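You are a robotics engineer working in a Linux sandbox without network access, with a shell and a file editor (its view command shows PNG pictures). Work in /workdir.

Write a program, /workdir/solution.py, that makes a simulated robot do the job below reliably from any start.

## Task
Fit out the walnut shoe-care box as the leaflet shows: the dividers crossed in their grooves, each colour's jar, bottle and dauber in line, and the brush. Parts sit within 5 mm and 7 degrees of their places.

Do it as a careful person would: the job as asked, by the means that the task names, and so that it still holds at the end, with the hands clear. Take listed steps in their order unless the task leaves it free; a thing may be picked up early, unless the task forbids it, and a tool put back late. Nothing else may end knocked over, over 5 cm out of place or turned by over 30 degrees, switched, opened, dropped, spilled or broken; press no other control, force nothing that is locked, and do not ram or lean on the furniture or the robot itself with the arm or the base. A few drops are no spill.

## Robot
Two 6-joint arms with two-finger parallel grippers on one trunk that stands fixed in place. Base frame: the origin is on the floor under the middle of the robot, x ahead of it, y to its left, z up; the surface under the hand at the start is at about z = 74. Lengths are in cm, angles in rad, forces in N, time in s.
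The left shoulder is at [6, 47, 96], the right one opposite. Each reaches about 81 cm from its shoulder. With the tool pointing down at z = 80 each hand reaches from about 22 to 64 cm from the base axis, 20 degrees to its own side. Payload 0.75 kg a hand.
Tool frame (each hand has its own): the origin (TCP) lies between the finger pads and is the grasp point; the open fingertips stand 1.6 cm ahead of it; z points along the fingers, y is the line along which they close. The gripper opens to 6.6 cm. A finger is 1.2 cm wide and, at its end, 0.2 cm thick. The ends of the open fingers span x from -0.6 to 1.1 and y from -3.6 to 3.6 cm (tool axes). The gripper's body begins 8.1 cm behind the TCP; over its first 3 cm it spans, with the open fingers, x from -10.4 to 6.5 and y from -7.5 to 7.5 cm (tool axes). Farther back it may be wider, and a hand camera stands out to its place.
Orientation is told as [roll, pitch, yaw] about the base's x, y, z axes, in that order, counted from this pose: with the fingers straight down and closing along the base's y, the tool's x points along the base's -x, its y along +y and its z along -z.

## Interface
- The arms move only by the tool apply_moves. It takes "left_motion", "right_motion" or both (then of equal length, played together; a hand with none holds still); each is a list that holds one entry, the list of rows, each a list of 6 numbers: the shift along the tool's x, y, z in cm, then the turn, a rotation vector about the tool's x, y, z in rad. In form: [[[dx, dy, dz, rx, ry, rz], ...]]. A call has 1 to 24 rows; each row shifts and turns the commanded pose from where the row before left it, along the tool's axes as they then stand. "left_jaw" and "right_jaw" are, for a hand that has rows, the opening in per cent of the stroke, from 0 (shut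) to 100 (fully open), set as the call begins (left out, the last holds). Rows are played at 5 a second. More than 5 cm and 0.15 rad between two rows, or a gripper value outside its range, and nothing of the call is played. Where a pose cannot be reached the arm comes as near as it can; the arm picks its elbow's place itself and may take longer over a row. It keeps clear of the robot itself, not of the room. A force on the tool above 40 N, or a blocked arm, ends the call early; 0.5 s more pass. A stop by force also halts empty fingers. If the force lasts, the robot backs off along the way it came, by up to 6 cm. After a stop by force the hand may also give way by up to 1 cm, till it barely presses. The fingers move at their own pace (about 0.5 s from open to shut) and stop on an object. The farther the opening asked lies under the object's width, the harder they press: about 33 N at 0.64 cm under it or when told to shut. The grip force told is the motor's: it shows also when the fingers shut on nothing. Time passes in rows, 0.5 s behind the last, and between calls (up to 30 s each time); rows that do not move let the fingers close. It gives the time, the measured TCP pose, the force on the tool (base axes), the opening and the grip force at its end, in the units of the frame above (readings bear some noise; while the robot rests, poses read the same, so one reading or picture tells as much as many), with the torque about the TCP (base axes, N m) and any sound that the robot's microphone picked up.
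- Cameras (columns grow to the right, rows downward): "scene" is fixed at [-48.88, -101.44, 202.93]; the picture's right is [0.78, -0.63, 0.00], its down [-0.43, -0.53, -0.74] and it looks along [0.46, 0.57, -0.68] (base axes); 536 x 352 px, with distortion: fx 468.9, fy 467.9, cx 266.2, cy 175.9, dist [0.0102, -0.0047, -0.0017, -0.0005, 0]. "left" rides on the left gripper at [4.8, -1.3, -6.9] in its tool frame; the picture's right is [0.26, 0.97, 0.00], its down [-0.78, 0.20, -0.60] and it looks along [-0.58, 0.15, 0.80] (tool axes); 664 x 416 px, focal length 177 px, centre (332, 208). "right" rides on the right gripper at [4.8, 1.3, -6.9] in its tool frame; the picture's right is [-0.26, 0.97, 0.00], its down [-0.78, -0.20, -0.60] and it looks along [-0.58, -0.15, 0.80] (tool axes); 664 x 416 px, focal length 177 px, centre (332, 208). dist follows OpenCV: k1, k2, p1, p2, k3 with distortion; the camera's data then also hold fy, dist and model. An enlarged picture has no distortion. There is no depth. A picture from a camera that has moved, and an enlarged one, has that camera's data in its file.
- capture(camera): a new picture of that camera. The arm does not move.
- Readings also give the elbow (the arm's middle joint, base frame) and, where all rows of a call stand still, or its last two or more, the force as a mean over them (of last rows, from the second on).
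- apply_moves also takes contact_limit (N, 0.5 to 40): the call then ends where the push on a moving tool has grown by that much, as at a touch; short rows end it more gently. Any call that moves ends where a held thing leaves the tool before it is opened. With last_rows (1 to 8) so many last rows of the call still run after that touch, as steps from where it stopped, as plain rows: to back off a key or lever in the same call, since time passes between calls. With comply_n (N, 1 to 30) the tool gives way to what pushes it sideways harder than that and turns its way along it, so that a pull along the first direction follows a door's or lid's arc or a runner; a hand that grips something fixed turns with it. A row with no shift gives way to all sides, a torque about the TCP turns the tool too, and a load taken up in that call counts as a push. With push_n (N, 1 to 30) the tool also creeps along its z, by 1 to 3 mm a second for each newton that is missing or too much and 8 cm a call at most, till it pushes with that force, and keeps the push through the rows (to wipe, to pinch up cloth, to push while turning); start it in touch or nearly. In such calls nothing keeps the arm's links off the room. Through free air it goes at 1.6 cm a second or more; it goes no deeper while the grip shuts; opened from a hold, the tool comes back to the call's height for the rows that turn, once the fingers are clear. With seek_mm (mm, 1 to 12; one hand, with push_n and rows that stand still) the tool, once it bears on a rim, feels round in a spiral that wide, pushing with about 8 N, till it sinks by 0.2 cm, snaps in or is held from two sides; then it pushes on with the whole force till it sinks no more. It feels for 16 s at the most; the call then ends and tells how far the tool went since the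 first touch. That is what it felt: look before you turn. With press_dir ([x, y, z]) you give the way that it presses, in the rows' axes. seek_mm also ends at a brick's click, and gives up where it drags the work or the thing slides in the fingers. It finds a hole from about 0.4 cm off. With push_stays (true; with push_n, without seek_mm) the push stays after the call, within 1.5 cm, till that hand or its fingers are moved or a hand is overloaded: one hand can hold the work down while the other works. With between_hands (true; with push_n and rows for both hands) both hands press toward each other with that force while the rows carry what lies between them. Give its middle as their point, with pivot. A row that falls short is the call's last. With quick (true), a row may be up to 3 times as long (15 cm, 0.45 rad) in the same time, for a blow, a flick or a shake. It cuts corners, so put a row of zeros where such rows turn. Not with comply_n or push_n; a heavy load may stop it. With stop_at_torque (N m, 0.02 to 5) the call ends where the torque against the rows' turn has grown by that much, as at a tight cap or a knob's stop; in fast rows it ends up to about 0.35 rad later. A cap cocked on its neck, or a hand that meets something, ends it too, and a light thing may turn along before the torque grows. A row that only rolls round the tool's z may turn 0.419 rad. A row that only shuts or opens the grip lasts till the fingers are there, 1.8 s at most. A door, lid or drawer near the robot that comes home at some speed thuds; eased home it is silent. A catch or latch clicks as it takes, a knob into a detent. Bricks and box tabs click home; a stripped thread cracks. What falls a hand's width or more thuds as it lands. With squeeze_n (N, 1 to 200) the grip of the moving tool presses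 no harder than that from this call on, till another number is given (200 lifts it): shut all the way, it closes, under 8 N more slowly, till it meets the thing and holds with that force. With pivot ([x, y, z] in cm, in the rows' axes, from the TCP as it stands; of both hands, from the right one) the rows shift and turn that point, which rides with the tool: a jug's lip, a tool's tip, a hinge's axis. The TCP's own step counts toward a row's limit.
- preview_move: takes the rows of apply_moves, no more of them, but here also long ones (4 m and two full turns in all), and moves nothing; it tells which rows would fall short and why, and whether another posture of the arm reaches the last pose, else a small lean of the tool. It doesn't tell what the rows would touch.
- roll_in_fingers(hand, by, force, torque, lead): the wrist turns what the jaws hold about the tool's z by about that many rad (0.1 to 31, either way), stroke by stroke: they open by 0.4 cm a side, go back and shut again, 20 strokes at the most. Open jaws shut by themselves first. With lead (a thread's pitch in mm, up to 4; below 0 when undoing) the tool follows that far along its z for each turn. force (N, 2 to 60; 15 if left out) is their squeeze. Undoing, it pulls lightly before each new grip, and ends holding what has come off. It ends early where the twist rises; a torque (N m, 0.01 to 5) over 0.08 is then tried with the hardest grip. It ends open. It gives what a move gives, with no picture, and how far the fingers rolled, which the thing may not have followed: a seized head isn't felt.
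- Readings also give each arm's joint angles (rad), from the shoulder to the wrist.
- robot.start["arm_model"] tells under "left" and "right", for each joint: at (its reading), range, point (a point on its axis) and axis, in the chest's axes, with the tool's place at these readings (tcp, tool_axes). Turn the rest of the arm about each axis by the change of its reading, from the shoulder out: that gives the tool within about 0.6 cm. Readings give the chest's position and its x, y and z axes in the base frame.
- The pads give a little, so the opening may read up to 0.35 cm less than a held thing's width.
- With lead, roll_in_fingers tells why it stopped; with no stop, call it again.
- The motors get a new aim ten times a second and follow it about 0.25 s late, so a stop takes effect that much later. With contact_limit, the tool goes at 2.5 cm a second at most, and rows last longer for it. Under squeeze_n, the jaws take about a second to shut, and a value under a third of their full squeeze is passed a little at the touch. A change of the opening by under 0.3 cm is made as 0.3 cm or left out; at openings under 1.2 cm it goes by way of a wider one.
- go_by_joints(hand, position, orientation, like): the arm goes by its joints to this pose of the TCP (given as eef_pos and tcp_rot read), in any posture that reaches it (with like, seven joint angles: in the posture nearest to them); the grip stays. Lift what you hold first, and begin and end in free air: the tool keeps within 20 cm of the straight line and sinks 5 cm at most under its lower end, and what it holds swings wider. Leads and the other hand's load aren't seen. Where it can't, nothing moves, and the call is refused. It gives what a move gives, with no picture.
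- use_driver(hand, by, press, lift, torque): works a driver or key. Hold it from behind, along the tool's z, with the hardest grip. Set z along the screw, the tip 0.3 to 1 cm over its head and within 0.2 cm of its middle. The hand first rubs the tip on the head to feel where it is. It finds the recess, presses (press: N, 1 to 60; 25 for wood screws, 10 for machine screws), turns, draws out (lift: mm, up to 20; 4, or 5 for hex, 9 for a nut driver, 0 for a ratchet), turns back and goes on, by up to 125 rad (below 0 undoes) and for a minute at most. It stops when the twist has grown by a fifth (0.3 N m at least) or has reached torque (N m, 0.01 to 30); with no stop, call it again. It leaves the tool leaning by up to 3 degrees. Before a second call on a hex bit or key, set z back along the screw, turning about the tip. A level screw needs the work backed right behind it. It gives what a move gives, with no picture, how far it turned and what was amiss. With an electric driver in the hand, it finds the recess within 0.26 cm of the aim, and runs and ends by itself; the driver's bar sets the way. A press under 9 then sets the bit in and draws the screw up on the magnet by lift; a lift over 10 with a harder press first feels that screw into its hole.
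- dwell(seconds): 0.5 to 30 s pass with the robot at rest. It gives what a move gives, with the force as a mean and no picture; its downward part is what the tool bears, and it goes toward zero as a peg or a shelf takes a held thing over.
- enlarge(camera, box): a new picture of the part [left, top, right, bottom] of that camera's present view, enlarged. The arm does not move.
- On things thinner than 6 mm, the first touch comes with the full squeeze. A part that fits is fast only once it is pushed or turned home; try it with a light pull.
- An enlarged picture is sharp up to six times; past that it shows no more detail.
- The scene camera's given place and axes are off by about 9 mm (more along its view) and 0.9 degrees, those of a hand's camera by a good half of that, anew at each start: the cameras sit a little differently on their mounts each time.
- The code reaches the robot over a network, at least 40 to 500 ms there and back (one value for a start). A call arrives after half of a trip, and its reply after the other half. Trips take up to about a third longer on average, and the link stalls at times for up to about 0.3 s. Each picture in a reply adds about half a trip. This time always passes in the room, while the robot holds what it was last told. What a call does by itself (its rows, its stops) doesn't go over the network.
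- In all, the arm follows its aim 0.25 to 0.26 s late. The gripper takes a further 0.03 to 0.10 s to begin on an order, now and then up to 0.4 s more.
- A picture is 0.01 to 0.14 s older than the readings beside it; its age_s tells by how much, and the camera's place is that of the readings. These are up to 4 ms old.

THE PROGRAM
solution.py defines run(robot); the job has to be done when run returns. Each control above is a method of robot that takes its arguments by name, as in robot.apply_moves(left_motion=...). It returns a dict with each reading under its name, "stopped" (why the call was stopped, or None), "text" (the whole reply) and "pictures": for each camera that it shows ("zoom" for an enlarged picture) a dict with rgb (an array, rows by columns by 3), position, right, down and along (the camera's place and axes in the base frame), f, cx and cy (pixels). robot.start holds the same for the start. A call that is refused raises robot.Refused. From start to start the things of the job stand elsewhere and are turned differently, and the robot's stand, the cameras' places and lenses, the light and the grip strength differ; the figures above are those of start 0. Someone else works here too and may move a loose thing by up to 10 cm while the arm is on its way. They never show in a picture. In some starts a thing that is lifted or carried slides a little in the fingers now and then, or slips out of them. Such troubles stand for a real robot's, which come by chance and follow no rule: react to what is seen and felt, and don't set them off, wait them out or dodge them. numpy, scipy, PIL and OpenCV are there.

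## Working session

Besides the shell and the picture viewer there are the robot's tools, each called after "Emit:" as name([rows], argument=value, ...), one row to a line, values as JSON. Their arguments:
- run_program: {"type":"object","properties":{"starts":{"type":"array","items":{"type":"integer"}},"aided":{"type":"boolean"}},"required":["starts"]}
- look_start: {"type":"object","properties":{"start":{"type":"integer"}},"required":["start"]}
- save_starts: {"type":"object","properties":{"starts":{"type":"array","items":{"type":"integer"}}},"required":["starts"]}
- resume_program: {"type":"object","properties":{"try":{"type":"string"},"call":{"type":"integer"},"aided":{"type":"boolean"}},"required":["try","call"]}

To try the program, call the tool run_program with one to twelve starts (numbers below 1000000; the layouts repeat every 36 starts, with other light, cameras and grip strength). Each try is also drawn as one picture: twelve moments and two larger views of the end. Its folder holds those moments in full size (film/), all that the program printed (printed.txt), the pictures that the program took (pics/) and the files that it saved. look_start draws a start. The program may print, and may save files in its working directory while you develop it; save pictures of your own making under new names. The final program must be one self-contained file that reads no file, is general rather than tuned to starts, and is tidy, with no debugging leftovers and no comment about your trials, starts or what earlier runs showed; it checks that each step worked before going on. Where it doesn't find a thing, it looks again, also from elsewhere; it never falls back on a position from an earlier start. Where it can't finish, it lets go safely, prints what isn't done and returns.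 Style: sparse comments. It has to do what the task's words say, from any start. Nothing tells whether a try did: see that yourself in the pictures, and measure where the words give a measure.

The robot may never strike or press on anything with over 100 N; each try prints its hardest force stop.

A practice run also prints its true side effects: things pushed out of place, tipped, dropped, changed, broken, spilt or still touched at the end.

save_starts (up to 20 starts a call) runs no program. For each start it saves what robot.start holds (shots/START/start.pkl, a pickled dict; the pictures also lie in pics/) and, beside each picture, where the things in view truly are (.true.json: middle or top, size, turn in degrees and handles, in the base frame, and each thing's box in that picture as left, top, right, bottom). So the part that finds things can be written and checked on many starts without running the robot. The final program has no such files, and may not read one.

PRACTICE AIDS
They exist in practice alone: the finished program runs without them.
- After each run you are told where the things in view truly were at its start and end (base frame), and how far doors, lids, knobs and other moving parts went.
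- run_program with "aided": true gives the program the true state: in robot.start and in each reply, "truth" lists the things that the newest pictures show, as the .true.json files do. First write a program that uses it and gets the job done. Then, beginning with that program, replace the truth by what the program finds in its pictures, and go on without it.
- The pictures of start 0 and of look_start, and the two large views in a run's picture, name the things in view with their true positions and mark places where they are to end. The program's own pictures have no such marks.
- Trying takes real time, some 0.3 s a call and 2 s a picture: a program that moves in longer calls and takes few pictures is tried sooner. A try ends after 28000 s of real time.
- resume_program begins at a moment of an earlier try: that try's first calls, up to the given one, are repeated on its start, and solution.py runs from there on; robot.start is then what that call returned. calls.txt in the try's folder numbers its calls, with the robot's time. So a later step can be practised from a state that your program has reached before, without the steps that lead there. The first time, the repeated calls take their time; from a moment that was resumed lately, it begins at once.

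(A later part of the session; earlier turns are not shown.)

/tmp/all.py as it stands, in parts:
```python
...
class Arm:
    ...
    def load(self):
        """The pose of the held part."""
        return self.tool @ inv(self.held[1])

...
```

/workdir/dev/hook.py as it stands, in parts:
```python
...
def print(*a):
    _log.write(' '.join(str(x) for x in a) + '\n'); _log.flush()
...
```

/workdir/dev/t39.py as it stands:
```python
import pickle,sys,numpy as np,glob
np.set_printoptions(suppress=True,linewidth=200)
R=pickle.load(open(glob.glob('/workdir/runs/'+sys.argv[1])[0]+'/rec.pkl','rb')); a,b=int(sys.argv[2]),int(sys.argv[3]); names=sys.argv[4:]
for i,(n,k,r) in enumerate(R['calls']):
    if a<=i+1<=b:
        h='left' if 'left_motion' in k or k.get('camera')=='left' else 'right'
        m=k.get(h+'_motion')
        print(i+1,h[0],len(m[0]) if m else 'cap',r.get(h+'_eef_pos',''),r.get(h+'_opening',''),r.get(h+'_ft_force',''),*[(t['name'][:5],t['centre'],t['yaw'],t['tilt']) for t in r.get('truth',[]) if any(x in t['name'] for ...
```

Emit:
run_program(starts=[1,2,36,37,33,0], aided=true)

```text
start 1: the program ran to its end; ended at 1007 s after 547 calls; force stops 0; side effects: none; picture: runs/027_start1/film.png
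truly, at the start (base frame, cm): walnut shoe-care box middle [42.5, -3.6, 76.2], turned -82.0 degrees; long divider middle [26.3, -1.4, 76.5], turned -86.0 degrees; short divider middle [31.1, -25.8, 76.5], turned 11.0 degrees; short divider middle [31.9, -29.9, 76.5], turned 11.0 degrees; short divider middle [32.7, -34.0, 76.5], turned 11.0 degrees; black polish jar middle [42.1, 17.6, 76.6], turned -109.0 degrees; black tint bottle middle [31.1, 25.7, 78.2], turned 136.0 degrees; black dauber middle [56.8, -31.3, 79.8], turned -72.0 degrees; brown polish jar middle [26.9, 15.7, 76.6], turned 118.0 degrees; brown tint bottle middle [66.6, 21.1, 78.2], turned 167.0 degrees; brown dauber middle [48.8, -33.9, 79.8], turned -72.0 degrees; red polish jar middle [56.8, 5.2, 76.6], turned -18.0 degrees; red tint bottle middle [25.2, 33.7, 78.2], turned 83.0 degrees; red dauber middle [44.8, -35.2, 79.8], turned -72.0 degrees; blue polish jar middle [51.7, 25.7, 76.6], turned -166.0 degrees; blue tint bottle middle [40.8, 28.8, 78.2], turned 119.0 degrees
truly, at the end (base frame, cm): walnut shoe-care box middle [42.6, -3.6, 76.2], turned -82.0 degrees; long divider middle [41.2, -1.0, 76.7], turned -82.0 degrees; short divider middle [40.4, 4.8, 76.7], turned -172.0 degrees; short divider middle [41.9, -6.7, 76.7], turned 7.0 degrees; short divider middle [41.2, -1.0, 76.7], turned -172.0 degrees; black polish jar middle [37.2, 7.1, 77.6], turned -116.0 degrees; black tint bottle middle [43.1, 8.0, 79.2], turned 114.0 degrees; black dauber middle [47.3, 8.7, 80.2], turned 95.0 degrees; brown polish jar middle [37.9, 1.5, 77.6], turned 96.0 degrees; brown tint bottle middle [43.9, 2.2, 79.2], turned 160.0 degrees; red polish jar middle [38.8, -4.4, 77.6], turned -55.0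 degrees; red tint bottle middle [44.5, -3.5, 79.2], turned -59.0 degrees; red dauber middle [48.8, -2.9, 80.2], turned -4.0 degrees; blue polish jar middle [39.5, -10.1, 77.6], turned 66.0 degrees; blue tint bottle middle [45.4, -9.3, 79.2], turned -39.0 degrees; buffing brush middle [44.1, -15.3, 77.5], turned -82.0 degrees

start 2: the program ran to its end; ended at 955 s after 424 calls; force stops 0; side effects: none; picture: runs/027_start2/film.png
truly, at the start (base frame, cm): walnut shoe-care box middle [43.7, -3.3, 76.2], turned -90.0 degrees; long divider middle [27.1, -9.9, 76.5], turned -77.0 degrees; short divider middle [29.0, -26.2, 76.5], turned 11.0 degrees; short divider middle [29.8, -30.3, 76.5], turned 11.0 degrees; short divider middle [30.6, -34.4, 76.5], turned 11.0 degrees; black polish jar middle [56.1, 5.8, 76.6], turned 167.0 degrees; black tint bottle middle [27.1, 26.4, 78.2], turned -138.0 degrees; black dauber middle [54.2, -31.9, 79.8], turned -77.0 degrees; brown polish jar middle [27.6, 16.0, 76.6], turned -70.0 degrees; brown tint bottle middle [53.7, 27.0, 78.2], turned -90.0 degrees; brown dauber middle [46.1, -33.9, 79.8], turned -77.0 degrees; red polish jar middle [55.8, 19.1, 76.6], turned -69.0 degrees; red tint bottle middle [28.3, 37.6, 78.2], turned -85.0 degrees; red dauber middle [42.0, -34.8, 79.8], turned -77.0 degrees; blue polish jar middle [37.5, 18.1, 76.6], turned -69.0 degrees; blue tint bottle middle [45.0, 26.9, 78.2], turned 148.0 degrees
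truly, at the end (base frame, cm): walnut shoe-care box middle [43.6, -3.4, 76.2], turned -90.0 degrees; long divider middle [42.5, -0.6, 76.7], turned -90.0 degrees; short divider middle [42.5, -6.4, 76.7], turned 0.0 degrees; short divider middle [42.5, -0.6, 76.7], turned -179.0 degrees; short divider middle [42.4, 5.1, 76.7], turned -180.0 degrees; black polish jar middle [39.2, 7.8, 79.0], turned 115.0 degrees; black tint bottle middle [27.1, 26.4, 78.2], turned -138.0 degrees; black dauber middle [54.2, -31.9, 79.8], turned -77.0 degrees; brown polish jar middle [39.6, 2.1, 77.6], turned -24.0 degrees; brown tint bottle middle [53.7, 27.0, 78.2], turned -90.0 degrees; brown dauber middle [46.1, -33.9, 79.8], turned -77.0 degrees; red polish jar middle [39.9, -3.8, 77.6], turned -98.0 degrees; red tint bottle middle [28.3, 37.6, 78.2], turned -85.0 degrees; red dauber middle [42.0, -34.8, 79.8], turned -77.0 degrees; blue polish jar middle [39.7, -9.4, 77.6], turned 39.0 degrees; blue tint bottle middle [45.0, 26.9, 78.2], turned 148.0 degrees

start 36: the program ran to its end; ended at 992 s after 546 calls; force stops 0; side effects: none; picture: runs/027_start36/film.png
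truly, at the start (base frame, cm): walnut shoe-care box middle [43.0, -8.1, 76.2], turned -90.0 degrees; long divider middle [25.8, -10.9, 76.5], turned -94.0 degrees; short divider middle [28.1, -32.3, 76.5], turned -3.0 degrees; short divider middle [27.8, -36.5, 76.5], turned -3.0 degrees; short divider middle [27.6, -40.7, 76.5], turned -3.0 degrees; black polish jar middle [56.8, -21.6, 76.6], turned 23.0 degrees; black tint bottle middle [25.5, 10.1, 78.2], turned 83.0 degrees; black dauber middle [54.5, -39.0, 79.8], turned -81.0 degrees; brown polish jar middle [30.6, 20.2, 76.6], turned 4.0 degrees; brown tint bottle middle [53.9, 16.6, 78.2], turned 4.0 degrees; brown dauber middle [46.2, -40.2, 79.8], turned -81.0 degrees; red polish jar middle [58.2, 5.3, 76.6], turned 99.0 degrees; red tint bottle middle [27.1, 31.8, 78.2], turned -30.0 degrees; red dauber middle [42.1, -40.9, 79.8], turned -81.0 degrees; blue polish jar middle [42.8, 13.6, 76.6], turned 11.0 degrees; blue tint bottle middle [37.3, 22.5, 78.2], turned -10.0 degrees
truly, at the end (base frame, cm): walnut shoe-care box middle [42.9, -8.2, 76.2], turned -90.0 degrees; long divider middle [41.8, -5.4, 76.7], turned -90.0 degrees; short divider middle [41.9, -11.2, 76.7], turned 0.0 degrees; short divider middle [41.8, -5.4, 76.7], turned -180.0 degrees; short divider middle [41.7, 0.4, 76.7], turned -180.0 degrees; black polish jar middle [38.9, 3.3, 77.6], turned 69.0 degrees; black tint bottle middle [44.6, 3.2, 79.2], turned 53.0 degrees; black dauber middle [49.1, 3.3, 80.2], turned -5.0 degrees; brown polish jar middle [39.0, -2.7, 77.6], turned -86.0 degrees; brown tint bottle middle [44.9, -2.5, 79.2], turned -26.0 degrees; brown dauber middle [49.0, -2.5, 80.2], turned -3.0 degrees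; red polish jar middle [39.1, -8.4, 77.6], turned 84.0 degrees; red tint bottle middle [44.7, -8.4, 79.2], turned -179.0 degrees; red dauber middle [49.2, -8.3, 80.2], turned -21.0 degrees; blue polish jar middle [39.1, -14.1, 77.6], turned -108.0 degrees; blue tint bottle middle [44.7, -14.2, 79.2], turned -159.0 degrees

start 37: the program ran to its end; ended at 371 s after 181 calls; force stops 0; side effects: none; picture: runs/027_start37/film.png
truly, at the start (base frame, cm): walnut shoe-care box middle [42.5, -3.6, 76.2], turned -82.0 degrees; long divider middle [26.3, -1.4, 76.5], turned -86.0 degrees; short divider middle [31.1, -25.8, 76.5], turned 11.0 degrees; short divider middle [31.9, -29.9, 76.5], turned 11.0 degrees; short divider middle [32.7, -34.0, 76.5], turned 11.0 degrees; black polish jar middle [42.1, 17.6, 76.6], turned -109.0 degrees; black tint bottle middle [31.1, 25.7, 78.2], turned 136.0 degrees; black dauber middle [56.8, -31.3, 79.8], turned -72.0 degrees; brown polish jar middle [26.9, 15.7, 76.6], turned 118.0 degrees; brown tint bottle middle [66.6, 21.1, 78.2], turned 167.0 degrees; brown dauber middle [48.8, -33.9, 79.8], turned -72.0 degrees; red polish jar middle [56.8, 5.2, 76.6], turned -18.0 degrees; red tint bottle middle [25.2, 33.7, 78.2], turned 83.0 degrees; red dauber middle [44.8, -35.2, 79.8], turned -72.0 degrees; blue polish jar middle [51.7, 25.7, 76.6], turned -166.0 degrees; blue tint bottle middle [40.8, 28.8, 78.2], turned 119.0 degrees
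truly, at the end (base frame, cm): walnut shoe-care box middle [42.6, -3.6, 76.2], turned -83.0 degrees; long divider middle [30.3, -7.8, 74.7], turned -87.0 degrees; short divider middle [31.1, -25.8, 76.5], turned 11.0 degrees; short divider middle [31.9, -29.9, 76.5], turned 11.0 degrees; short divider middle [32.7, -34.0, 76.5], turned 11.0 degrees; black polish jar middle [42.1, 17.6, 76.6], turned -109.0 degrees; black tint bottle middle [31.1, 25.7, 78.2], turned 136.0 degrees; black dauber middle [56.8, -31.3, 79.8], turned -72.0 degrees; brown polish jar middle [26.9, 15.7, 76.6], turned 118.0 degrees; brown tint bottle middle [66.6, 21.1, 78.2], turned 167.0 degrees; brown dauber middle [48.8, -33.9, 79.8], turned -72.0 degrees; red polish jar middle [56.8, 5.2, 76.6], turned -18.0 degrees; red tint bottle middle [25.2, 33.7, 78.2], turned 83.0 degrees; red dauber middle [44.8, -35.2, 79.8], turned -72.0 degrees; blue polish jar middle [51.7, 25.7, 76.6], turned -166.0 degrees; blue tint bottle middle [40.8, 28.8, 78.2], turned 119.0 degrees

start 33: the program ran to its end; ended at 412 s after 192 calls; force stops 0; side effects: none; picture: runs/027_start33/film.png
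truly, at the start (base frame, cm): walnut shoe-care box middle [48.9, -3.0, 76.2], turned 89.0 degrees; long divider middle [27.2, 4.0, 76.5], turned -80.0 degrees; short divider middle [28.6, -14.5, 76.5], turned 5.0 degrees; short divider middle [29.0, -18.7, 76.5], turned 5.0 degrees; short divider middle [29.4, -22.9, 76.5], turned 5.0 degrees; black polish jar middle [44.2, 24.7, 76.6], turned 171.0 degrees; black tint bottle middle [35.0, 34.6, 78.2], turned 17.0 degrees; black dauber middle [53.6, -26.1, 79.8], turned -88.0 degrees; brown polish jar middle [27.4, 20.9, 76.6], turned -122.0 degrees; brown tint bottle middle [59.9, 37.1, 78.2], turned -79.0 degrees; brown dauber middle [45.2, -26.4, 79.8], turned -88.0 degrees; red polish jar middle [52.3, 21.1, 76.6], turned 58.0 degrees; red tint bottle middle [25.6, 32.2, 78.2], turned 116.0 degrees; red dauber middle [41.0, -26.5, 79.8], turned -88.0 degrees; blue polish jar middle [35.6, 25.9, 76.6], turned -62.0 degrees; blue tint bottle middle [62.2, 28.4, 78.2], turned -59.0 degrees
truly, at the end (base frame, cm): walnut shoe-care box middle [48.9, -3.0, 76.2], turned 89.0 degrees; long divider middle [50.0, -5.8, 76.7], turned -91.0 degrees; short divider middle [49.9, -5.7, 76.7], turned -1.0 degrees; short divider middle [49.9, -11.5, 76.7], turned -1.0 degrees; short divider middle [29.4, -23.1, 76.5], turned 5.0 degrees; black polish jar middle [44.2, 24.7, 76.6], turned 171.0 degrees; black tint bottle middle [35.0, 34.6, 78.2], turned 17.0 degrees; black dauber middle [53.6, -26.1, 79.8], turned -88.0 degrees; brown polish jar middle [27.4, 20.9, 76.6], turned -122.0 degrees; brown tint bottle middle [59.9, 37.1, 78.2], turned -79.0 degrees; brown dauber middle [45.2, -26.4, 79.8], turned -88.0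 degrees; red polish jar middle [52.3, 21.1, 76.6], turned 58.0 degrees; red tint bottle middle [25.6, 32.2, 78.2], turned 116.0 degrees; red dauber middle [41.0, -26.5, 79.8], turned -88.0 degrees; blue polish jar middle [35.6, 25.9, 76.6], turned -62.0 degrees; blue tint bottle middle [62.2, 28.4, 78.2], turned -59.0 degrees

start 0: the program ran to its end; ended at 948 s after 513 calls; force stops 0; side effects: none; picture: runs/027_start0/film.png
truly, at the start (base frame, cm): walnut shoe-care box middle [43.0, -8.0, 76.2], turned -90.0 degrees; long divider middle [25.8, -10.9, 76.5], turned -94.0 degrees; short divider middle [28.1, -32.3, 76.5], turned -3.0 degrees; short divider middle [27.9, -36.5, 76.5], turned -3.0 degrees; short divider middle [27.6, -40.7, 76.5], turned -3.0 degrees; black polish jar middle [56.8, -21.6, 76.6], turned 23.0 degrees; black tint bottle middle [25.5, 10.1, 78.2], turned 83.0 degrees; black dauber middle [54.5, -39.0, 79.8], turned -81.0 degrees; brown polish jar middle [30.6, 20.2, 76.6], turned 4.0 degrees; brown tint bottle middle [53.9, 16.7, 78.2], turned 4.0 degrees; brown dauber middle [46.2, -40.2, 79.8], turned -81.0 degrees; red polish jar middle [58.2, 5.3, 76.6], turned 99.0 degrees; red tint bottle middle [27.1, 31.8, 78.2], turned -30.0 degrees; red dauber middle [42.1, -40.9, 79.8], turned -81.0 degrees; blue polish jar middle [42.8, 13.6, 76.6], turned 11.0 degrees; blue tint bottle middle [37.3, 22.5, 78.2], turned -10.0 degrees
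truly, at the end (base frame, cm): walnut shoe-care box middle [40.9, -8.3, 76.2], turned -91.0 degrees; long divider middle [39.9, -5.5, 76.7], turned -91.0 degrees; short divider middle [39.7, -11.3, 76.7], turned -2.0 degrees; short divider middle [39.9, -5.5, 76.7], turned 179.0 degrees; short divider middle [40.0, 0.3, 76.7], turned -1.0 degrees; black polish jar middle [37.2, 3.5, 77.6], turned 67.0 degrees; black tint bottle middle [42.9, 3.2, 79.2], turned 97.0 degrees; black dauber middle [47.4, 3.1, 80.2], turned -7.0 degrees; brown polish jar middle [37.1, -2.8, 77.6], turned -87.0 degrees; brown tint bottle middle [42.8, -2.7, 79.2], turned -28.0 degrees; brown dauber middle [47.2, -2.8, 80.2], turned -22.0 degrees; red polish jar middle [37.2, -8.5, 77.6], turned 99.0 degrees; red tint bottle middle [42.7, -8.6, 79.2], turned 180.0 degrees; red dauber middle [47.1, -8.5, 80.2], turned -38.0 degrees; blue polish jar middle [36.9, -14.2, 77.6], turned -94.0 degrees; blue tint bottle middle [42.5, -14.3, 79.2], turned -161.0 degrees
```

```bash
cd /workdir && python3 dev/judge.py '027_*' | cut -c1-150 | awk '/^==/{n=0} {if(n++<16)print}'; tail -22 runs/027_start33/log.txt | cut -c1-150
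```

```text
== 027_start0 | The box is fitted out.
    114 MISHAP the box isn't where it was opening 0.47 [38.5 -5.4 83. ]
    worst [(0.3, 'black polish jar', 0), (0.33, 'red polish jar', 0)] max tilt 0 13
== 027_start1 | The box is fitted out.
    101 MISHAP dropped opening 6.6 [ 25.5 -19.5  82.1]
    108 find short divider 28 1.89 0.79 [ 27.99 -23.42  74.54  -0.01  -1.     0.01]
    307 MISHAP dropped opening 6.6 [ 59.3 -32.   90.2]
    313 find black dauber 13 1.45 0.59 [ 57.9  -26.54  74.83  -1.    -0.     0.08]
    worst [(0.31, 'black tint bottle', 0), (0.31, 'brown tint bottle', 0)] max tilt 0 13
== 027_start2 | Not in place: black jar, black bottle, brown bottle, red bottle, blue bottle, black dauber, brown da
    155 STOP 184 stopped in row 13 (left hand): the held thing left the tool; the commanded pose is now the measured one
    156 MISHAP stopped in row 13 (left hand): the held thing left the tool; the commanded pose is now the measured one opening 0.0 [39.6  
    163 find black jar 13 1.16 0.32 [38.54  8.45 78.09  0.    0.    1.  ]
    166 find black jar 13 1.16 0.32 [38.03  8.47 77.69  0.    0.    1.  ]
    169 find black jar 13 1.16 0.31 [38.03  8.49 77.69  0.    0.    1.  ]
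    172 find black jar 13 1.16 0.31 [38.04  8.48 77.69  0.    0.    1.  ]
    175 find black jar 13 1.15 0.32 [38.04  8.42 77.67  0.    0.    1.  ]
    188 find black jar 13 1.28 0.34 [38.02  8.5  77.77  0.    0.    1.  ]
    210 find black jar 13 1.32 0.44 [38.22  8.54 77.8   0.    0.    1.  ]
    216 MISHAP the fingers missed the black jar opening 5.26 [38.3  8.1 80.8]
    220 MISHAP the black jar isn't where it was opening 6.55 [38.   8.  85.1]
    227 find black jar 13 1.03 0.37 [38.54  7.83 77.87  0.    0.    1.  ]
    230 find black jar 13 1.04 0.36 [38.28  7.8  78.42  0.    0.    1.  ]
    233 find black jar 13 1.05 0.35 [38.29  7.81 78.43  0.    0.    1.  ]
    236 find black jar 13 1.03 0.36 [38.27  7.8  78.42  0.    0.    1.  ]
== 027_start33 | Not in place: short divider, black jar, brown jar, red jar, blue jar, black bottle, brown bottle, re
    115 MISHAP the fingers missed the short divider opening 0.0 [ 26.5 -23.5  82.6]
    121 MISHAP the fingers missed the short divider opening 0.0 [ 25.5 -23.8  84.1]
    128 find short divider 28 1.45 0.53 [ 26.22 -19.71  74.89   0.16  -0.75  -0.64]
    135 find short divider 28 1.5 0.55 [ 32.76 -18.81  74.26  -0.15  -0.75  -0.64]
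    142 find short divider 28 1.49 0.65 [ 26.35 -19.43  74.29  -0.     1.    -0.07]
    149 find short divider 28 1.5 0.56 [ 32.59 -19.26  75.27  -0.18  -0.71  -0.68]
    156 find short divider 28 1.43 0.61 [ 26.34 -19.35  74.41   0.    -1.     0.07]
    worst [(47.51, 'brown tint bottle', 0), (50.45, 'black tint bottle', 0)] max tilt 0 13
== 027_start36 | The box is fitted out.
    343 MISHAP dropped opening 6.6 [ 60.9 -36.   82.1]
    348 find brush 28 1.55 0.56 [ 62.3  -30.2   75.79   0.02   0.99   0.1 ]
    355 STOP 471 stopped in row 7 (right hand): the held thing left the tool; the commanded pose is now the measured one
    356 MISHAP stopped in row 7 (right hand): the held thing left the tool; the commanded pose is now the measured one opening 0.0 [ 58.9 
    361 find brush 28 1.3 0.47 [ 62.2  -31.68  75.82   0.03   1.     0.05]
    worst [(0.21, 'red polish jar', 0), (25.49, 'blue dauber', 0)] max tilt 0 14
== 027_start37 | Not in place: long divider, short divider, short divider, short divider, black jar, brown jar, red j
    64 MISHAP dropped opening 6.55 [ 33.2 -10.3  82.5]
    71 find long divider 28 1.63 0.64 [30.52 -7.97 74.69 -0.    0.97  0.23]
    77 MISHAP the fingers missed the long divider opening 0.0 [30.8 -4.5 76.9]
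    83 MISHAP the fingers missed the long divider opening 0.0 [30.8  1.6 77.2]
    90 find long divider 28 1.49 0.66 [30.52 -7.98 74.69  0.   -0.97  0.24]
    96 MISHAP the fingers missed the long divider opening 0.0 [30.7 -4.5 76.9]
    103 find long divider 28 1.35 0.65 [30.53 -7.97 74.66  0.   -0.97  0.23]
    109 MISHAP the fingers missed the long divider opening 0.0 [30.8 -4.5 77.5]
    116 find long divider 28 1.29 0.68 [30.51 -7.97 74.68  0.   -0.97  0.24]
    122 MISHAP the fingers missed the long divider opening 0.0 [30.8  2.4 77.4]
    129 find long divider 28 1.28 0.69 [30.56 -7.89 74.89 -0.01  0.9   0.43]
    worst [(40.93, 'black dauber', 0), (41.9, 'red tint bottle', 0)] max tilt 75 13
   [call 174 picture 43]
   box fit 0.73 0.72 761 [ 0.02  -0.002  0.009 -0.     0.001  0.001]
   [call 176 picture 44]
   box fit 0.64 0.59 636 [-0.008  0.039 -0.086 -0.     0.002 -0.   ]
   [call 178 picture 45]
   box fit 0.63 0.62 677 [ 0.012 -0.056 -0.049 -0.001  0.002 -0.001]
   find short divider 28 1.49 0.65 [ 26.35 -19.43  74.29  -0.     1.    -0.07]
   [call 180 picture 46]
   box fit 0.69 0.66 640 [ 0.028 -0.027  0.108 -0.    -0.003 -0.001]
   [call 182 picture 47]
   box fit 0.71 0.69 439 [-0.007 -0.016 -0.05  -0.001  0.001 -0.001]
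   [call 185 picture 48]
   box fit 0.61 0.54 694 [-0.028  0.035 -0.03   0.001  0.003  0.   ]
   find short divider 28 1.5 0.56 [ 32.59 -19.26  75.27  -0.18  -0.71  -0.68]
   [call 187 picture 49]
   box fit 0.73 0.71 788 [ 0.011  0.036 -0.008  0.001  0.001  0.001]
   [call 189 picture 50]
   box fit 0.64 0.61 612 [ 0.005  0.    -0.064  0.     0.002 -0.001]
   [call 191 picture 51]
   box fit 0.62 0.61 675 [ 0.019 -0.045 -0.027 -0.001  0.001 -0.   ]
   find short divider 28 1.43 0.61 [ 26.34 -19.35  74.41   0.    -1.     0.07]
Not in place: short divider, black jar, brown jar, red jar, blue jar, black bottle, brown bottle, red bottle, blue bottle, black dauber, brown dauber,
```

```bash
cd /workdir && sed -n '90,128p' runs/027_start33/log.txt | cut -c1-150| grep -v "box fit 0.[5-9]"; echo; sed -n '140,216p' runs/027_start2/log.txt | cut -c1-150 | grep -v "box fit 0.[5-9]"; python3 dev/t39.py 027_start2 172 188 "black pol" | cut -c1-200
```

```text
   [call 103 picture 30]
  placed short divider 0.79 [ 0.028  0.018  0.009  0.     0.008 -0.002]
   [call 105 picture 31]
  pick short divider right score 0.6 off [ 0.07  0.09 -0.14  0.    0.   -0.01] lean 16 cost 0.7  
   down [ 0.015  0.052 -0.081  0.003  0.002  0.   ]
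   opening 0.49 [ 0.014  0.042 -0.041  0.005  0.002  0.001]
   [call 111 picture 32]
   lifted [0.49, 0.49] 52 [-0.045 -0.019 -0.011  0.004 -0.013  0.002]
   [call 115 picture 33]
   held [0.7, 0.7] 52 [ 0.003 -0.017 -0.013  0.004  0.007  0.   ]
   hover [-0.087  0.055 -0.119  0.001 -0.007  0.003]
   work 3.7 2.8 left 2.78 [-0.075 -0.033 -2.779 -0.003  0.    -0.002]
   work 2.8 2.3 left 2.28 [ 0.025  0.025 -2.277  0.003 -0.002  0.   ]
   work 2.3 -0.3 left 0.01 [-0.02  -0.074 -0.012  0.003  0.     0.   ]
   [call 126 picture 34]
  placed short divider 0.76 [-0.032  0.032  0.015  0.     0.004 -0.003]
   [call 128 picture 35]
  pick short divider right score 0.61 off [ 0.03 -0.15 -0.11  0.    0.   -0.01] lean 32 cost 2.2  
   down [ 0.19   0.011 -4.071  0.029 -0.025 -0.016]
   opening 0.0 [ 0.18  -0.008 -4.102  0.027 -0.025 -0.015]
MISHAP the fingers missed the short divider opening 0.0 [ 26.5 -23.5  82.6]
   [call 143 picture 36]
  pick short divider right score 0.77 off [-0.05 -0.01 -0.06  0.    0.    0.  ] lean -32 cost 2.6  
   down [ 0.907  0.461 -5.887 -0.009 -0.289 -0.056]
   opening 0.0 [ 0.736  0.304 -5.951 -0.017 -0.281 -0.056]
MISHAP the fingers missed the short divider opening 0.0 [ 25.5 -23.8  84.1]
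   [call 160 picture 37]
   [call 162 picture 38]
   [call 165 picture 39]
   find short divider 28 1.45 0.53 [ 26.22 -19.71  74.89   0.16  -0.75  -0.64]

   lifted [0.43, 0.43] 90 [-0.01  -0.01  -0.13  -0.001  0.008  0.001]
   [call 168 picture 43]
   held [0.42, 0.43] 95 [ 0.231 -0.105  0.152  0.011  0.021 -0.005]
   down [ 0.022  0.027 -0.037  0.002  0.005  0.003]
   [call 174 picture 44]
  placed blue jar 0.56 [ 0.016  0.108 -0.014  0.025  0.01  -0.   ]
   [call 176 picture 45]
  pick black jar left score 0.49 off [-0.01 -0.   -0.08  0.    0.    0.  ] lean 24 cost 0.8  
   down [-0.027  0.035 -0.079 -0.     0.005  0.003]
   opening 3.96 [-0.018  0.025 -0.031  0.001  0.005  0.007]
   [call 182 picture 46]
   lifted [0.48, 0.47] 92 [-0.107 -0.028 -0.077  0.004 -0.051 -0.001]
   STOP 184 stopped in row 13 (left hand): the held thing left the tool; the commanded pose is now the measured one
MISHAP stopped in row 13 (left hand): the held thing left the tool; the commanded pose is now the measured one opening 0.0 [39.6  8.3 88.2]
   [call 190 picture 47]
   [call 192 picture 48]
   [call 194 picture 49]
   find black jar 13 1.16 0.32 [38.54  8.45 78.09  0.    0.    1.  ]
   [call 197 picture 50]
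   find black jar 13 1.16 0.32 [38.03  8.47 77.69  0.    0.    1.  ]
   [call 200 picture 51]
   find black jar 13 1.16 0.31 [38.03  8.49 77.69  0.    0.    1.  ]
   [call 202 picture 52]
   find black jar 13 1.16 0.31 [38.04  8.48 77.69  0.    0.    1.  ]
   [call 205 picture 53]
   find black jar 13 1.15 0.32 [38.04  8.42 77.67  0.    0.    1.  ]
   [call 208 picture 54]
   [call 210 picture 55]
   [call 212 picture 56]
   [call 214 picture 57]
   [call 216 picture 58]
   [call 218 picture 59]
   [call 221 picture 60]
   [call 223 picture 61]
   [call 225 picture 62]
   [call 227 picture 63]
   [call 229 picture 64]
   [call 231 picture 65]
   find black jar 13 1.28 0.34 [38.02  8.5  77.77  0.    0.    1.  ]
   [call 234 picture 66]
  pick red jar left score 0.49 off [-0.05 -0.   -0.01  0.    0.    0.  ] lean 16 cost 0.2  
   down [ 0.009 -0.093 -0.046 -0.001 -0.004 -0.002]
   opening 3.96 [-0.087 -0.051 -0.012  0.004  0.004 -0.002]
   [call 241 picture 67]
   lifted [0.43, 0.45] 92 [-0.191  0.013 -0.042 -0.006 -0.074  0.001]
   [call 245 picture 68]
   held [0.37, 0.39] 91 [-0.181 -0.106 -0.078  0.012 -0.072 -0.001]
   down [-0.109  0.132 -0.12   0.004  0.003 -0.002]
   work -0.2 -0.6 left -0.01 [-0.167  0.237  0.005  0.012  0.009 -0.003]
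   [call 253 picture 69]
  placed red jar 0.51 [ 0.106 -0.11  -0.001  0.032  0.04  -0.   ]
   [call 255 picture 70]
   [call 257 picture 71]
   [call 260 picture 72]
   find black jar 13 1.32 0.44 [38.22  8.54 77.8   0.    0.    1.  ]
   [call 262 picture 73]
  pick black jar left score 0.4 off [-0.1  -0.34 -0.01  0.    0.    0.  ] lean 0 cost 0.0  
   down [ 0.042 -0.059 -0.002 -0.006 -0.002 -0.004]
   opening 5.26 [ 0.004 -0.108 -0.022 -0.006 -0.002 -0.011]
MISHAP the fingers missed the black jar opening 5.26 [38.3  8.1 80.8]
172 l 7 [38.8, -9.68, 83.62] 4.9 [0.1, -0.9, -2.4] ('black', [56.1, 5.8, 76.6], 167.0, 0)
173 l 5 [38.82, -9.6, 85.86] 6.59 [0.5, -1.1, -1.8] ('black', [56.1, 5.8, 76.6], 167.0, 0)
174 l cap    ('black', [56.1, 5.8, 76.6], 167.0, 0)
175 l 10 [55.48, 5.01, 84.24] 6.59 [-5.0, 3.0, -0.1] ('black', [56.1, 5.8, 76.6], 167.0, 0)
176 l cap    ('black', [56.1, 5.8, 76.6], 167.0, 0)
177 l 5 [55.76, 5.17, 81.53] 5.8 [1.1, -0.8, 1.8] ('black', [56.1, 5.8, 76.6], 167.0, 0)
178 l 5 [55.67, 5.24, 79.93] 5.8 [1.2, -0.8, 1.6] ('black', [56.1, 5.8, 76.6], 167.0, 0)
179 l 3 [55.76, 5.21, 79.77] 5.8 [0.8, -1.0, 1.5] ('black', [56.1, 5.8, 76.6], 167.0, 0)
180 l 2 [55.75, 5.22, 79.72] 3.96 [-3.2, 2.9, 3.8] ('black', [56.1, 5.8, 76.6], 167.0, 0)
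181 l 8 [55.79, 5.36, 84.02] 3.96 [0.4, 0.3, -3.4] ('black', [56.1, 5.8, 80.9], 167.0, 0)
182 l cap    ('black', [56.1, 5.8, 81.0], 167.0, 0)
183 l 5 [55.6, 5.52, 88.34] 3.96 [-0.1, 0.2, -3.0] ('black', [55.9, 6.0, 85.3], 167.0, 0)
184 l 13 [39.39, 7.85, 88.09] 0.0 [-0.7, 0.8, 0.5] ('black', [39.4, 8.3, 79.0], 109.0, 51)
185 l 2 [39.4, 7.84, 88.1] 0.0 [-0.2, 0.0, -0.2] ('black', [39.4, 8.3, 79.0], 109.0, 51)
186 l 2 [39.4, 7.84, 88.1] 1.01 [-0.7, 0.9, 0.2] ('black', [39.4, 8.3, 79.0], 109.0, 51)
187 l 7 [39.49, 7.85, 91.23] 1.01 [0.3, -0.6, -3.1] ('black', [39.4, 8.3, 79.0], 109.0, 51)
188 l 5 [39.44, 8.05, 93.94] 6.59 [-0.2, 0.6, -3.1] ('black', [39.4, 8.3, 79.0], 109.0, 51)
```

```bash
cd /workdir && python3 - <<'E'
import pickle
R=pickle.load(open('runs/027_start33/rec.pkl','rb'))
for i in range(127,137):
    n,k,r=R['calls'][i]
    print(i+1,n,r.get('right_eef_pos'),r.get('right_tcp_rot'),r.get('right_ft_force'),r.get('right_joint angles'),r.get('right_elbow'))
print(R['calls'][130][2]['text'][:900]); print(R['calls'][150][2]['text'][:600])
E
python3 dev/pics.py 027_start2 47 48 49 71 s=1.4 e=0 h=260; cp view/a.png view/b.png;  python3 dev/pics.py 027_start37 23 24 26 27 s=1.4 e=0 h=260
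```

```text
128 capture None None None None None
129 apply_moves [26.9, -24.18, 80.44] [0.012, -0.557, 0.025] [-0.1, 0.4, 0.8] [1.136, 0.187, 0.0, 2.499, -1.253, 0.515, 2.248] [10.81, -36.6, 124.4]
130 apply_moves [26.83, -24.31, 80.47] [0.005, -0.559, 0.021] [0.1, -1.8, 0.3] [1.141, 0.187, 0.0, 2.499, -1.243, 0.525, 2.246] [10.81, -36.6, 124.4]
131 apply_moves [26.91, -24.28, 80.27] [0.005, -0.562, 0.021] [-0.7, -1.0, 1.3] [1.14, 0.195, 0.0, 2.499, -1.262, 0.522, 2.265] [10.91, -36.41, 124.28]
132 apply_moves [26.99, -24.17, 80.31] [0.01, -0.562, 0.018] [-0.3, -0.2, 1.1] [1.138, 0.197, 0.0, 2.496, -1.264, 0.522, 2.267] [10.91, -36.41, 124.28]
133 apply_moves [26.93, -24.18, 80.32] [0.007, -0.56, 0.03] [1.6, 0.9, 1.6] [1.14, 0.194, 0.0, 2.498, -1.262, 0.518, 2.257] [10.91, -36.41, 124.28]
134 apply_moves [26.43, -24.69, 81.01] [-0.042, -0.543, 0.053] [0.0, -0.6, -3.0] [1.152, 0.164, 0.0, 2.492, -1.131, 0.557, 2.117] [10.41, -37.21, 124.6]
135 apply_moves [26.43, -24.4, 81.77] [-0.029, -0.532, 0.05] [-0.5, 0.4, -2.7] [1.145, 0.133, 0.0, 2.484, -1.07, 0.559, 2.042] [10.09, -38.02, 124.9]
136 apply_moves [26.46, -24.35, 82.53] [-0.026, -0.517, 0.054] [-1.6, -0.6, -3.0] [1.134, 0.101, 0.0, 2.477, -1.0, 0.56, 1.951] [9.8, -38.91, 125.2]
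137 apply_moves [26.47, -24.33, 82.56] [-0.024, -0.517, 0.052] [-1.4, -0.2, -2.0] [1.133, 0.101, 0.0, 2.475, -0.998, 0.56, 1.95] [9.81, -38.91, 125.3]
time: 257.2
left_eef_pos: [28.95, 42.33, 105.81]
left_tcp_rot: [-0.007, -0.07, -0.157]
left_ft_force: [0.5, -0.6, 0.4]
left_torque: [0.01, 0.01, 0.02]
left_opening: 6.6
left_grasp_force: 0.1
left_joint angles: [0.197, -0.459, 0.0, 2.023, 0.003, 1.51, 0.04]
left_elbow: [-1.82, 48.59, 125.5]
right_eef_pos: [26.91, -24.28, 80.27]
right_tcp_rot: [0.005, -0.562, 0.021]
right_ft_force: [-0.7, -1.0, 1.3]
right_torque: [-0.06, -0.07, -0.06]
right_opening: 2.3
right_grasp_force: 0.0
right_joint angles: [1.14, 0.195, 0.0, 2.499, -1.262, 0.522, 2.265]
right_elbow: [10.91, -36.41, 124.28]
right hand out of reach, approached as far as the arm can: row 4 (row 4: the arm would meet the robot's body; short by 0.5 cm and 0.0 rad)
right joints allow a turn about the tool's z of: [0.698, 0.0]
chest position: [-0.02, 0.0, 96.0]
chest axes: [[1.0, 0.0, 0.0], [0.0, 1.0, 0.0], [0.0, 0.0, 1.0]]
time: 301.7
left_eef_pos: [28.95, 42.33, 105.82]
left_tcp_rot: [-0.007, -0.07, -0.157]
left_ft_force: [-0.2, -0.5, 0.0]
left_torque: [-0.01, 0.0, -0.01]
left_opening: 6.6
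left_grasp_force: 0.0
left_joint angles: [0.197, -0.459, 0.0, 2.023, 0.003, 1.51, 0.04]
left_elbow: [-1.82, 48.59, 125.5]
right_eef_pos: [24.84, -24.9, 81.43]
right_tcp_rot: [0.021, 0.405, -3.047]
right_ft_force: [-0.5, 0.6, -1.1]
right_torque: [-0.06, -0.05, -0.07]
right_opening: 2.3
right_grasp_force: 0.1
right_joint angles: [1.103, 0.091, 0.0, 2.498, -0.824, 0.489, -1.403]
right_elbow: [9.9, -39.31, 125.31]
right joints al
```

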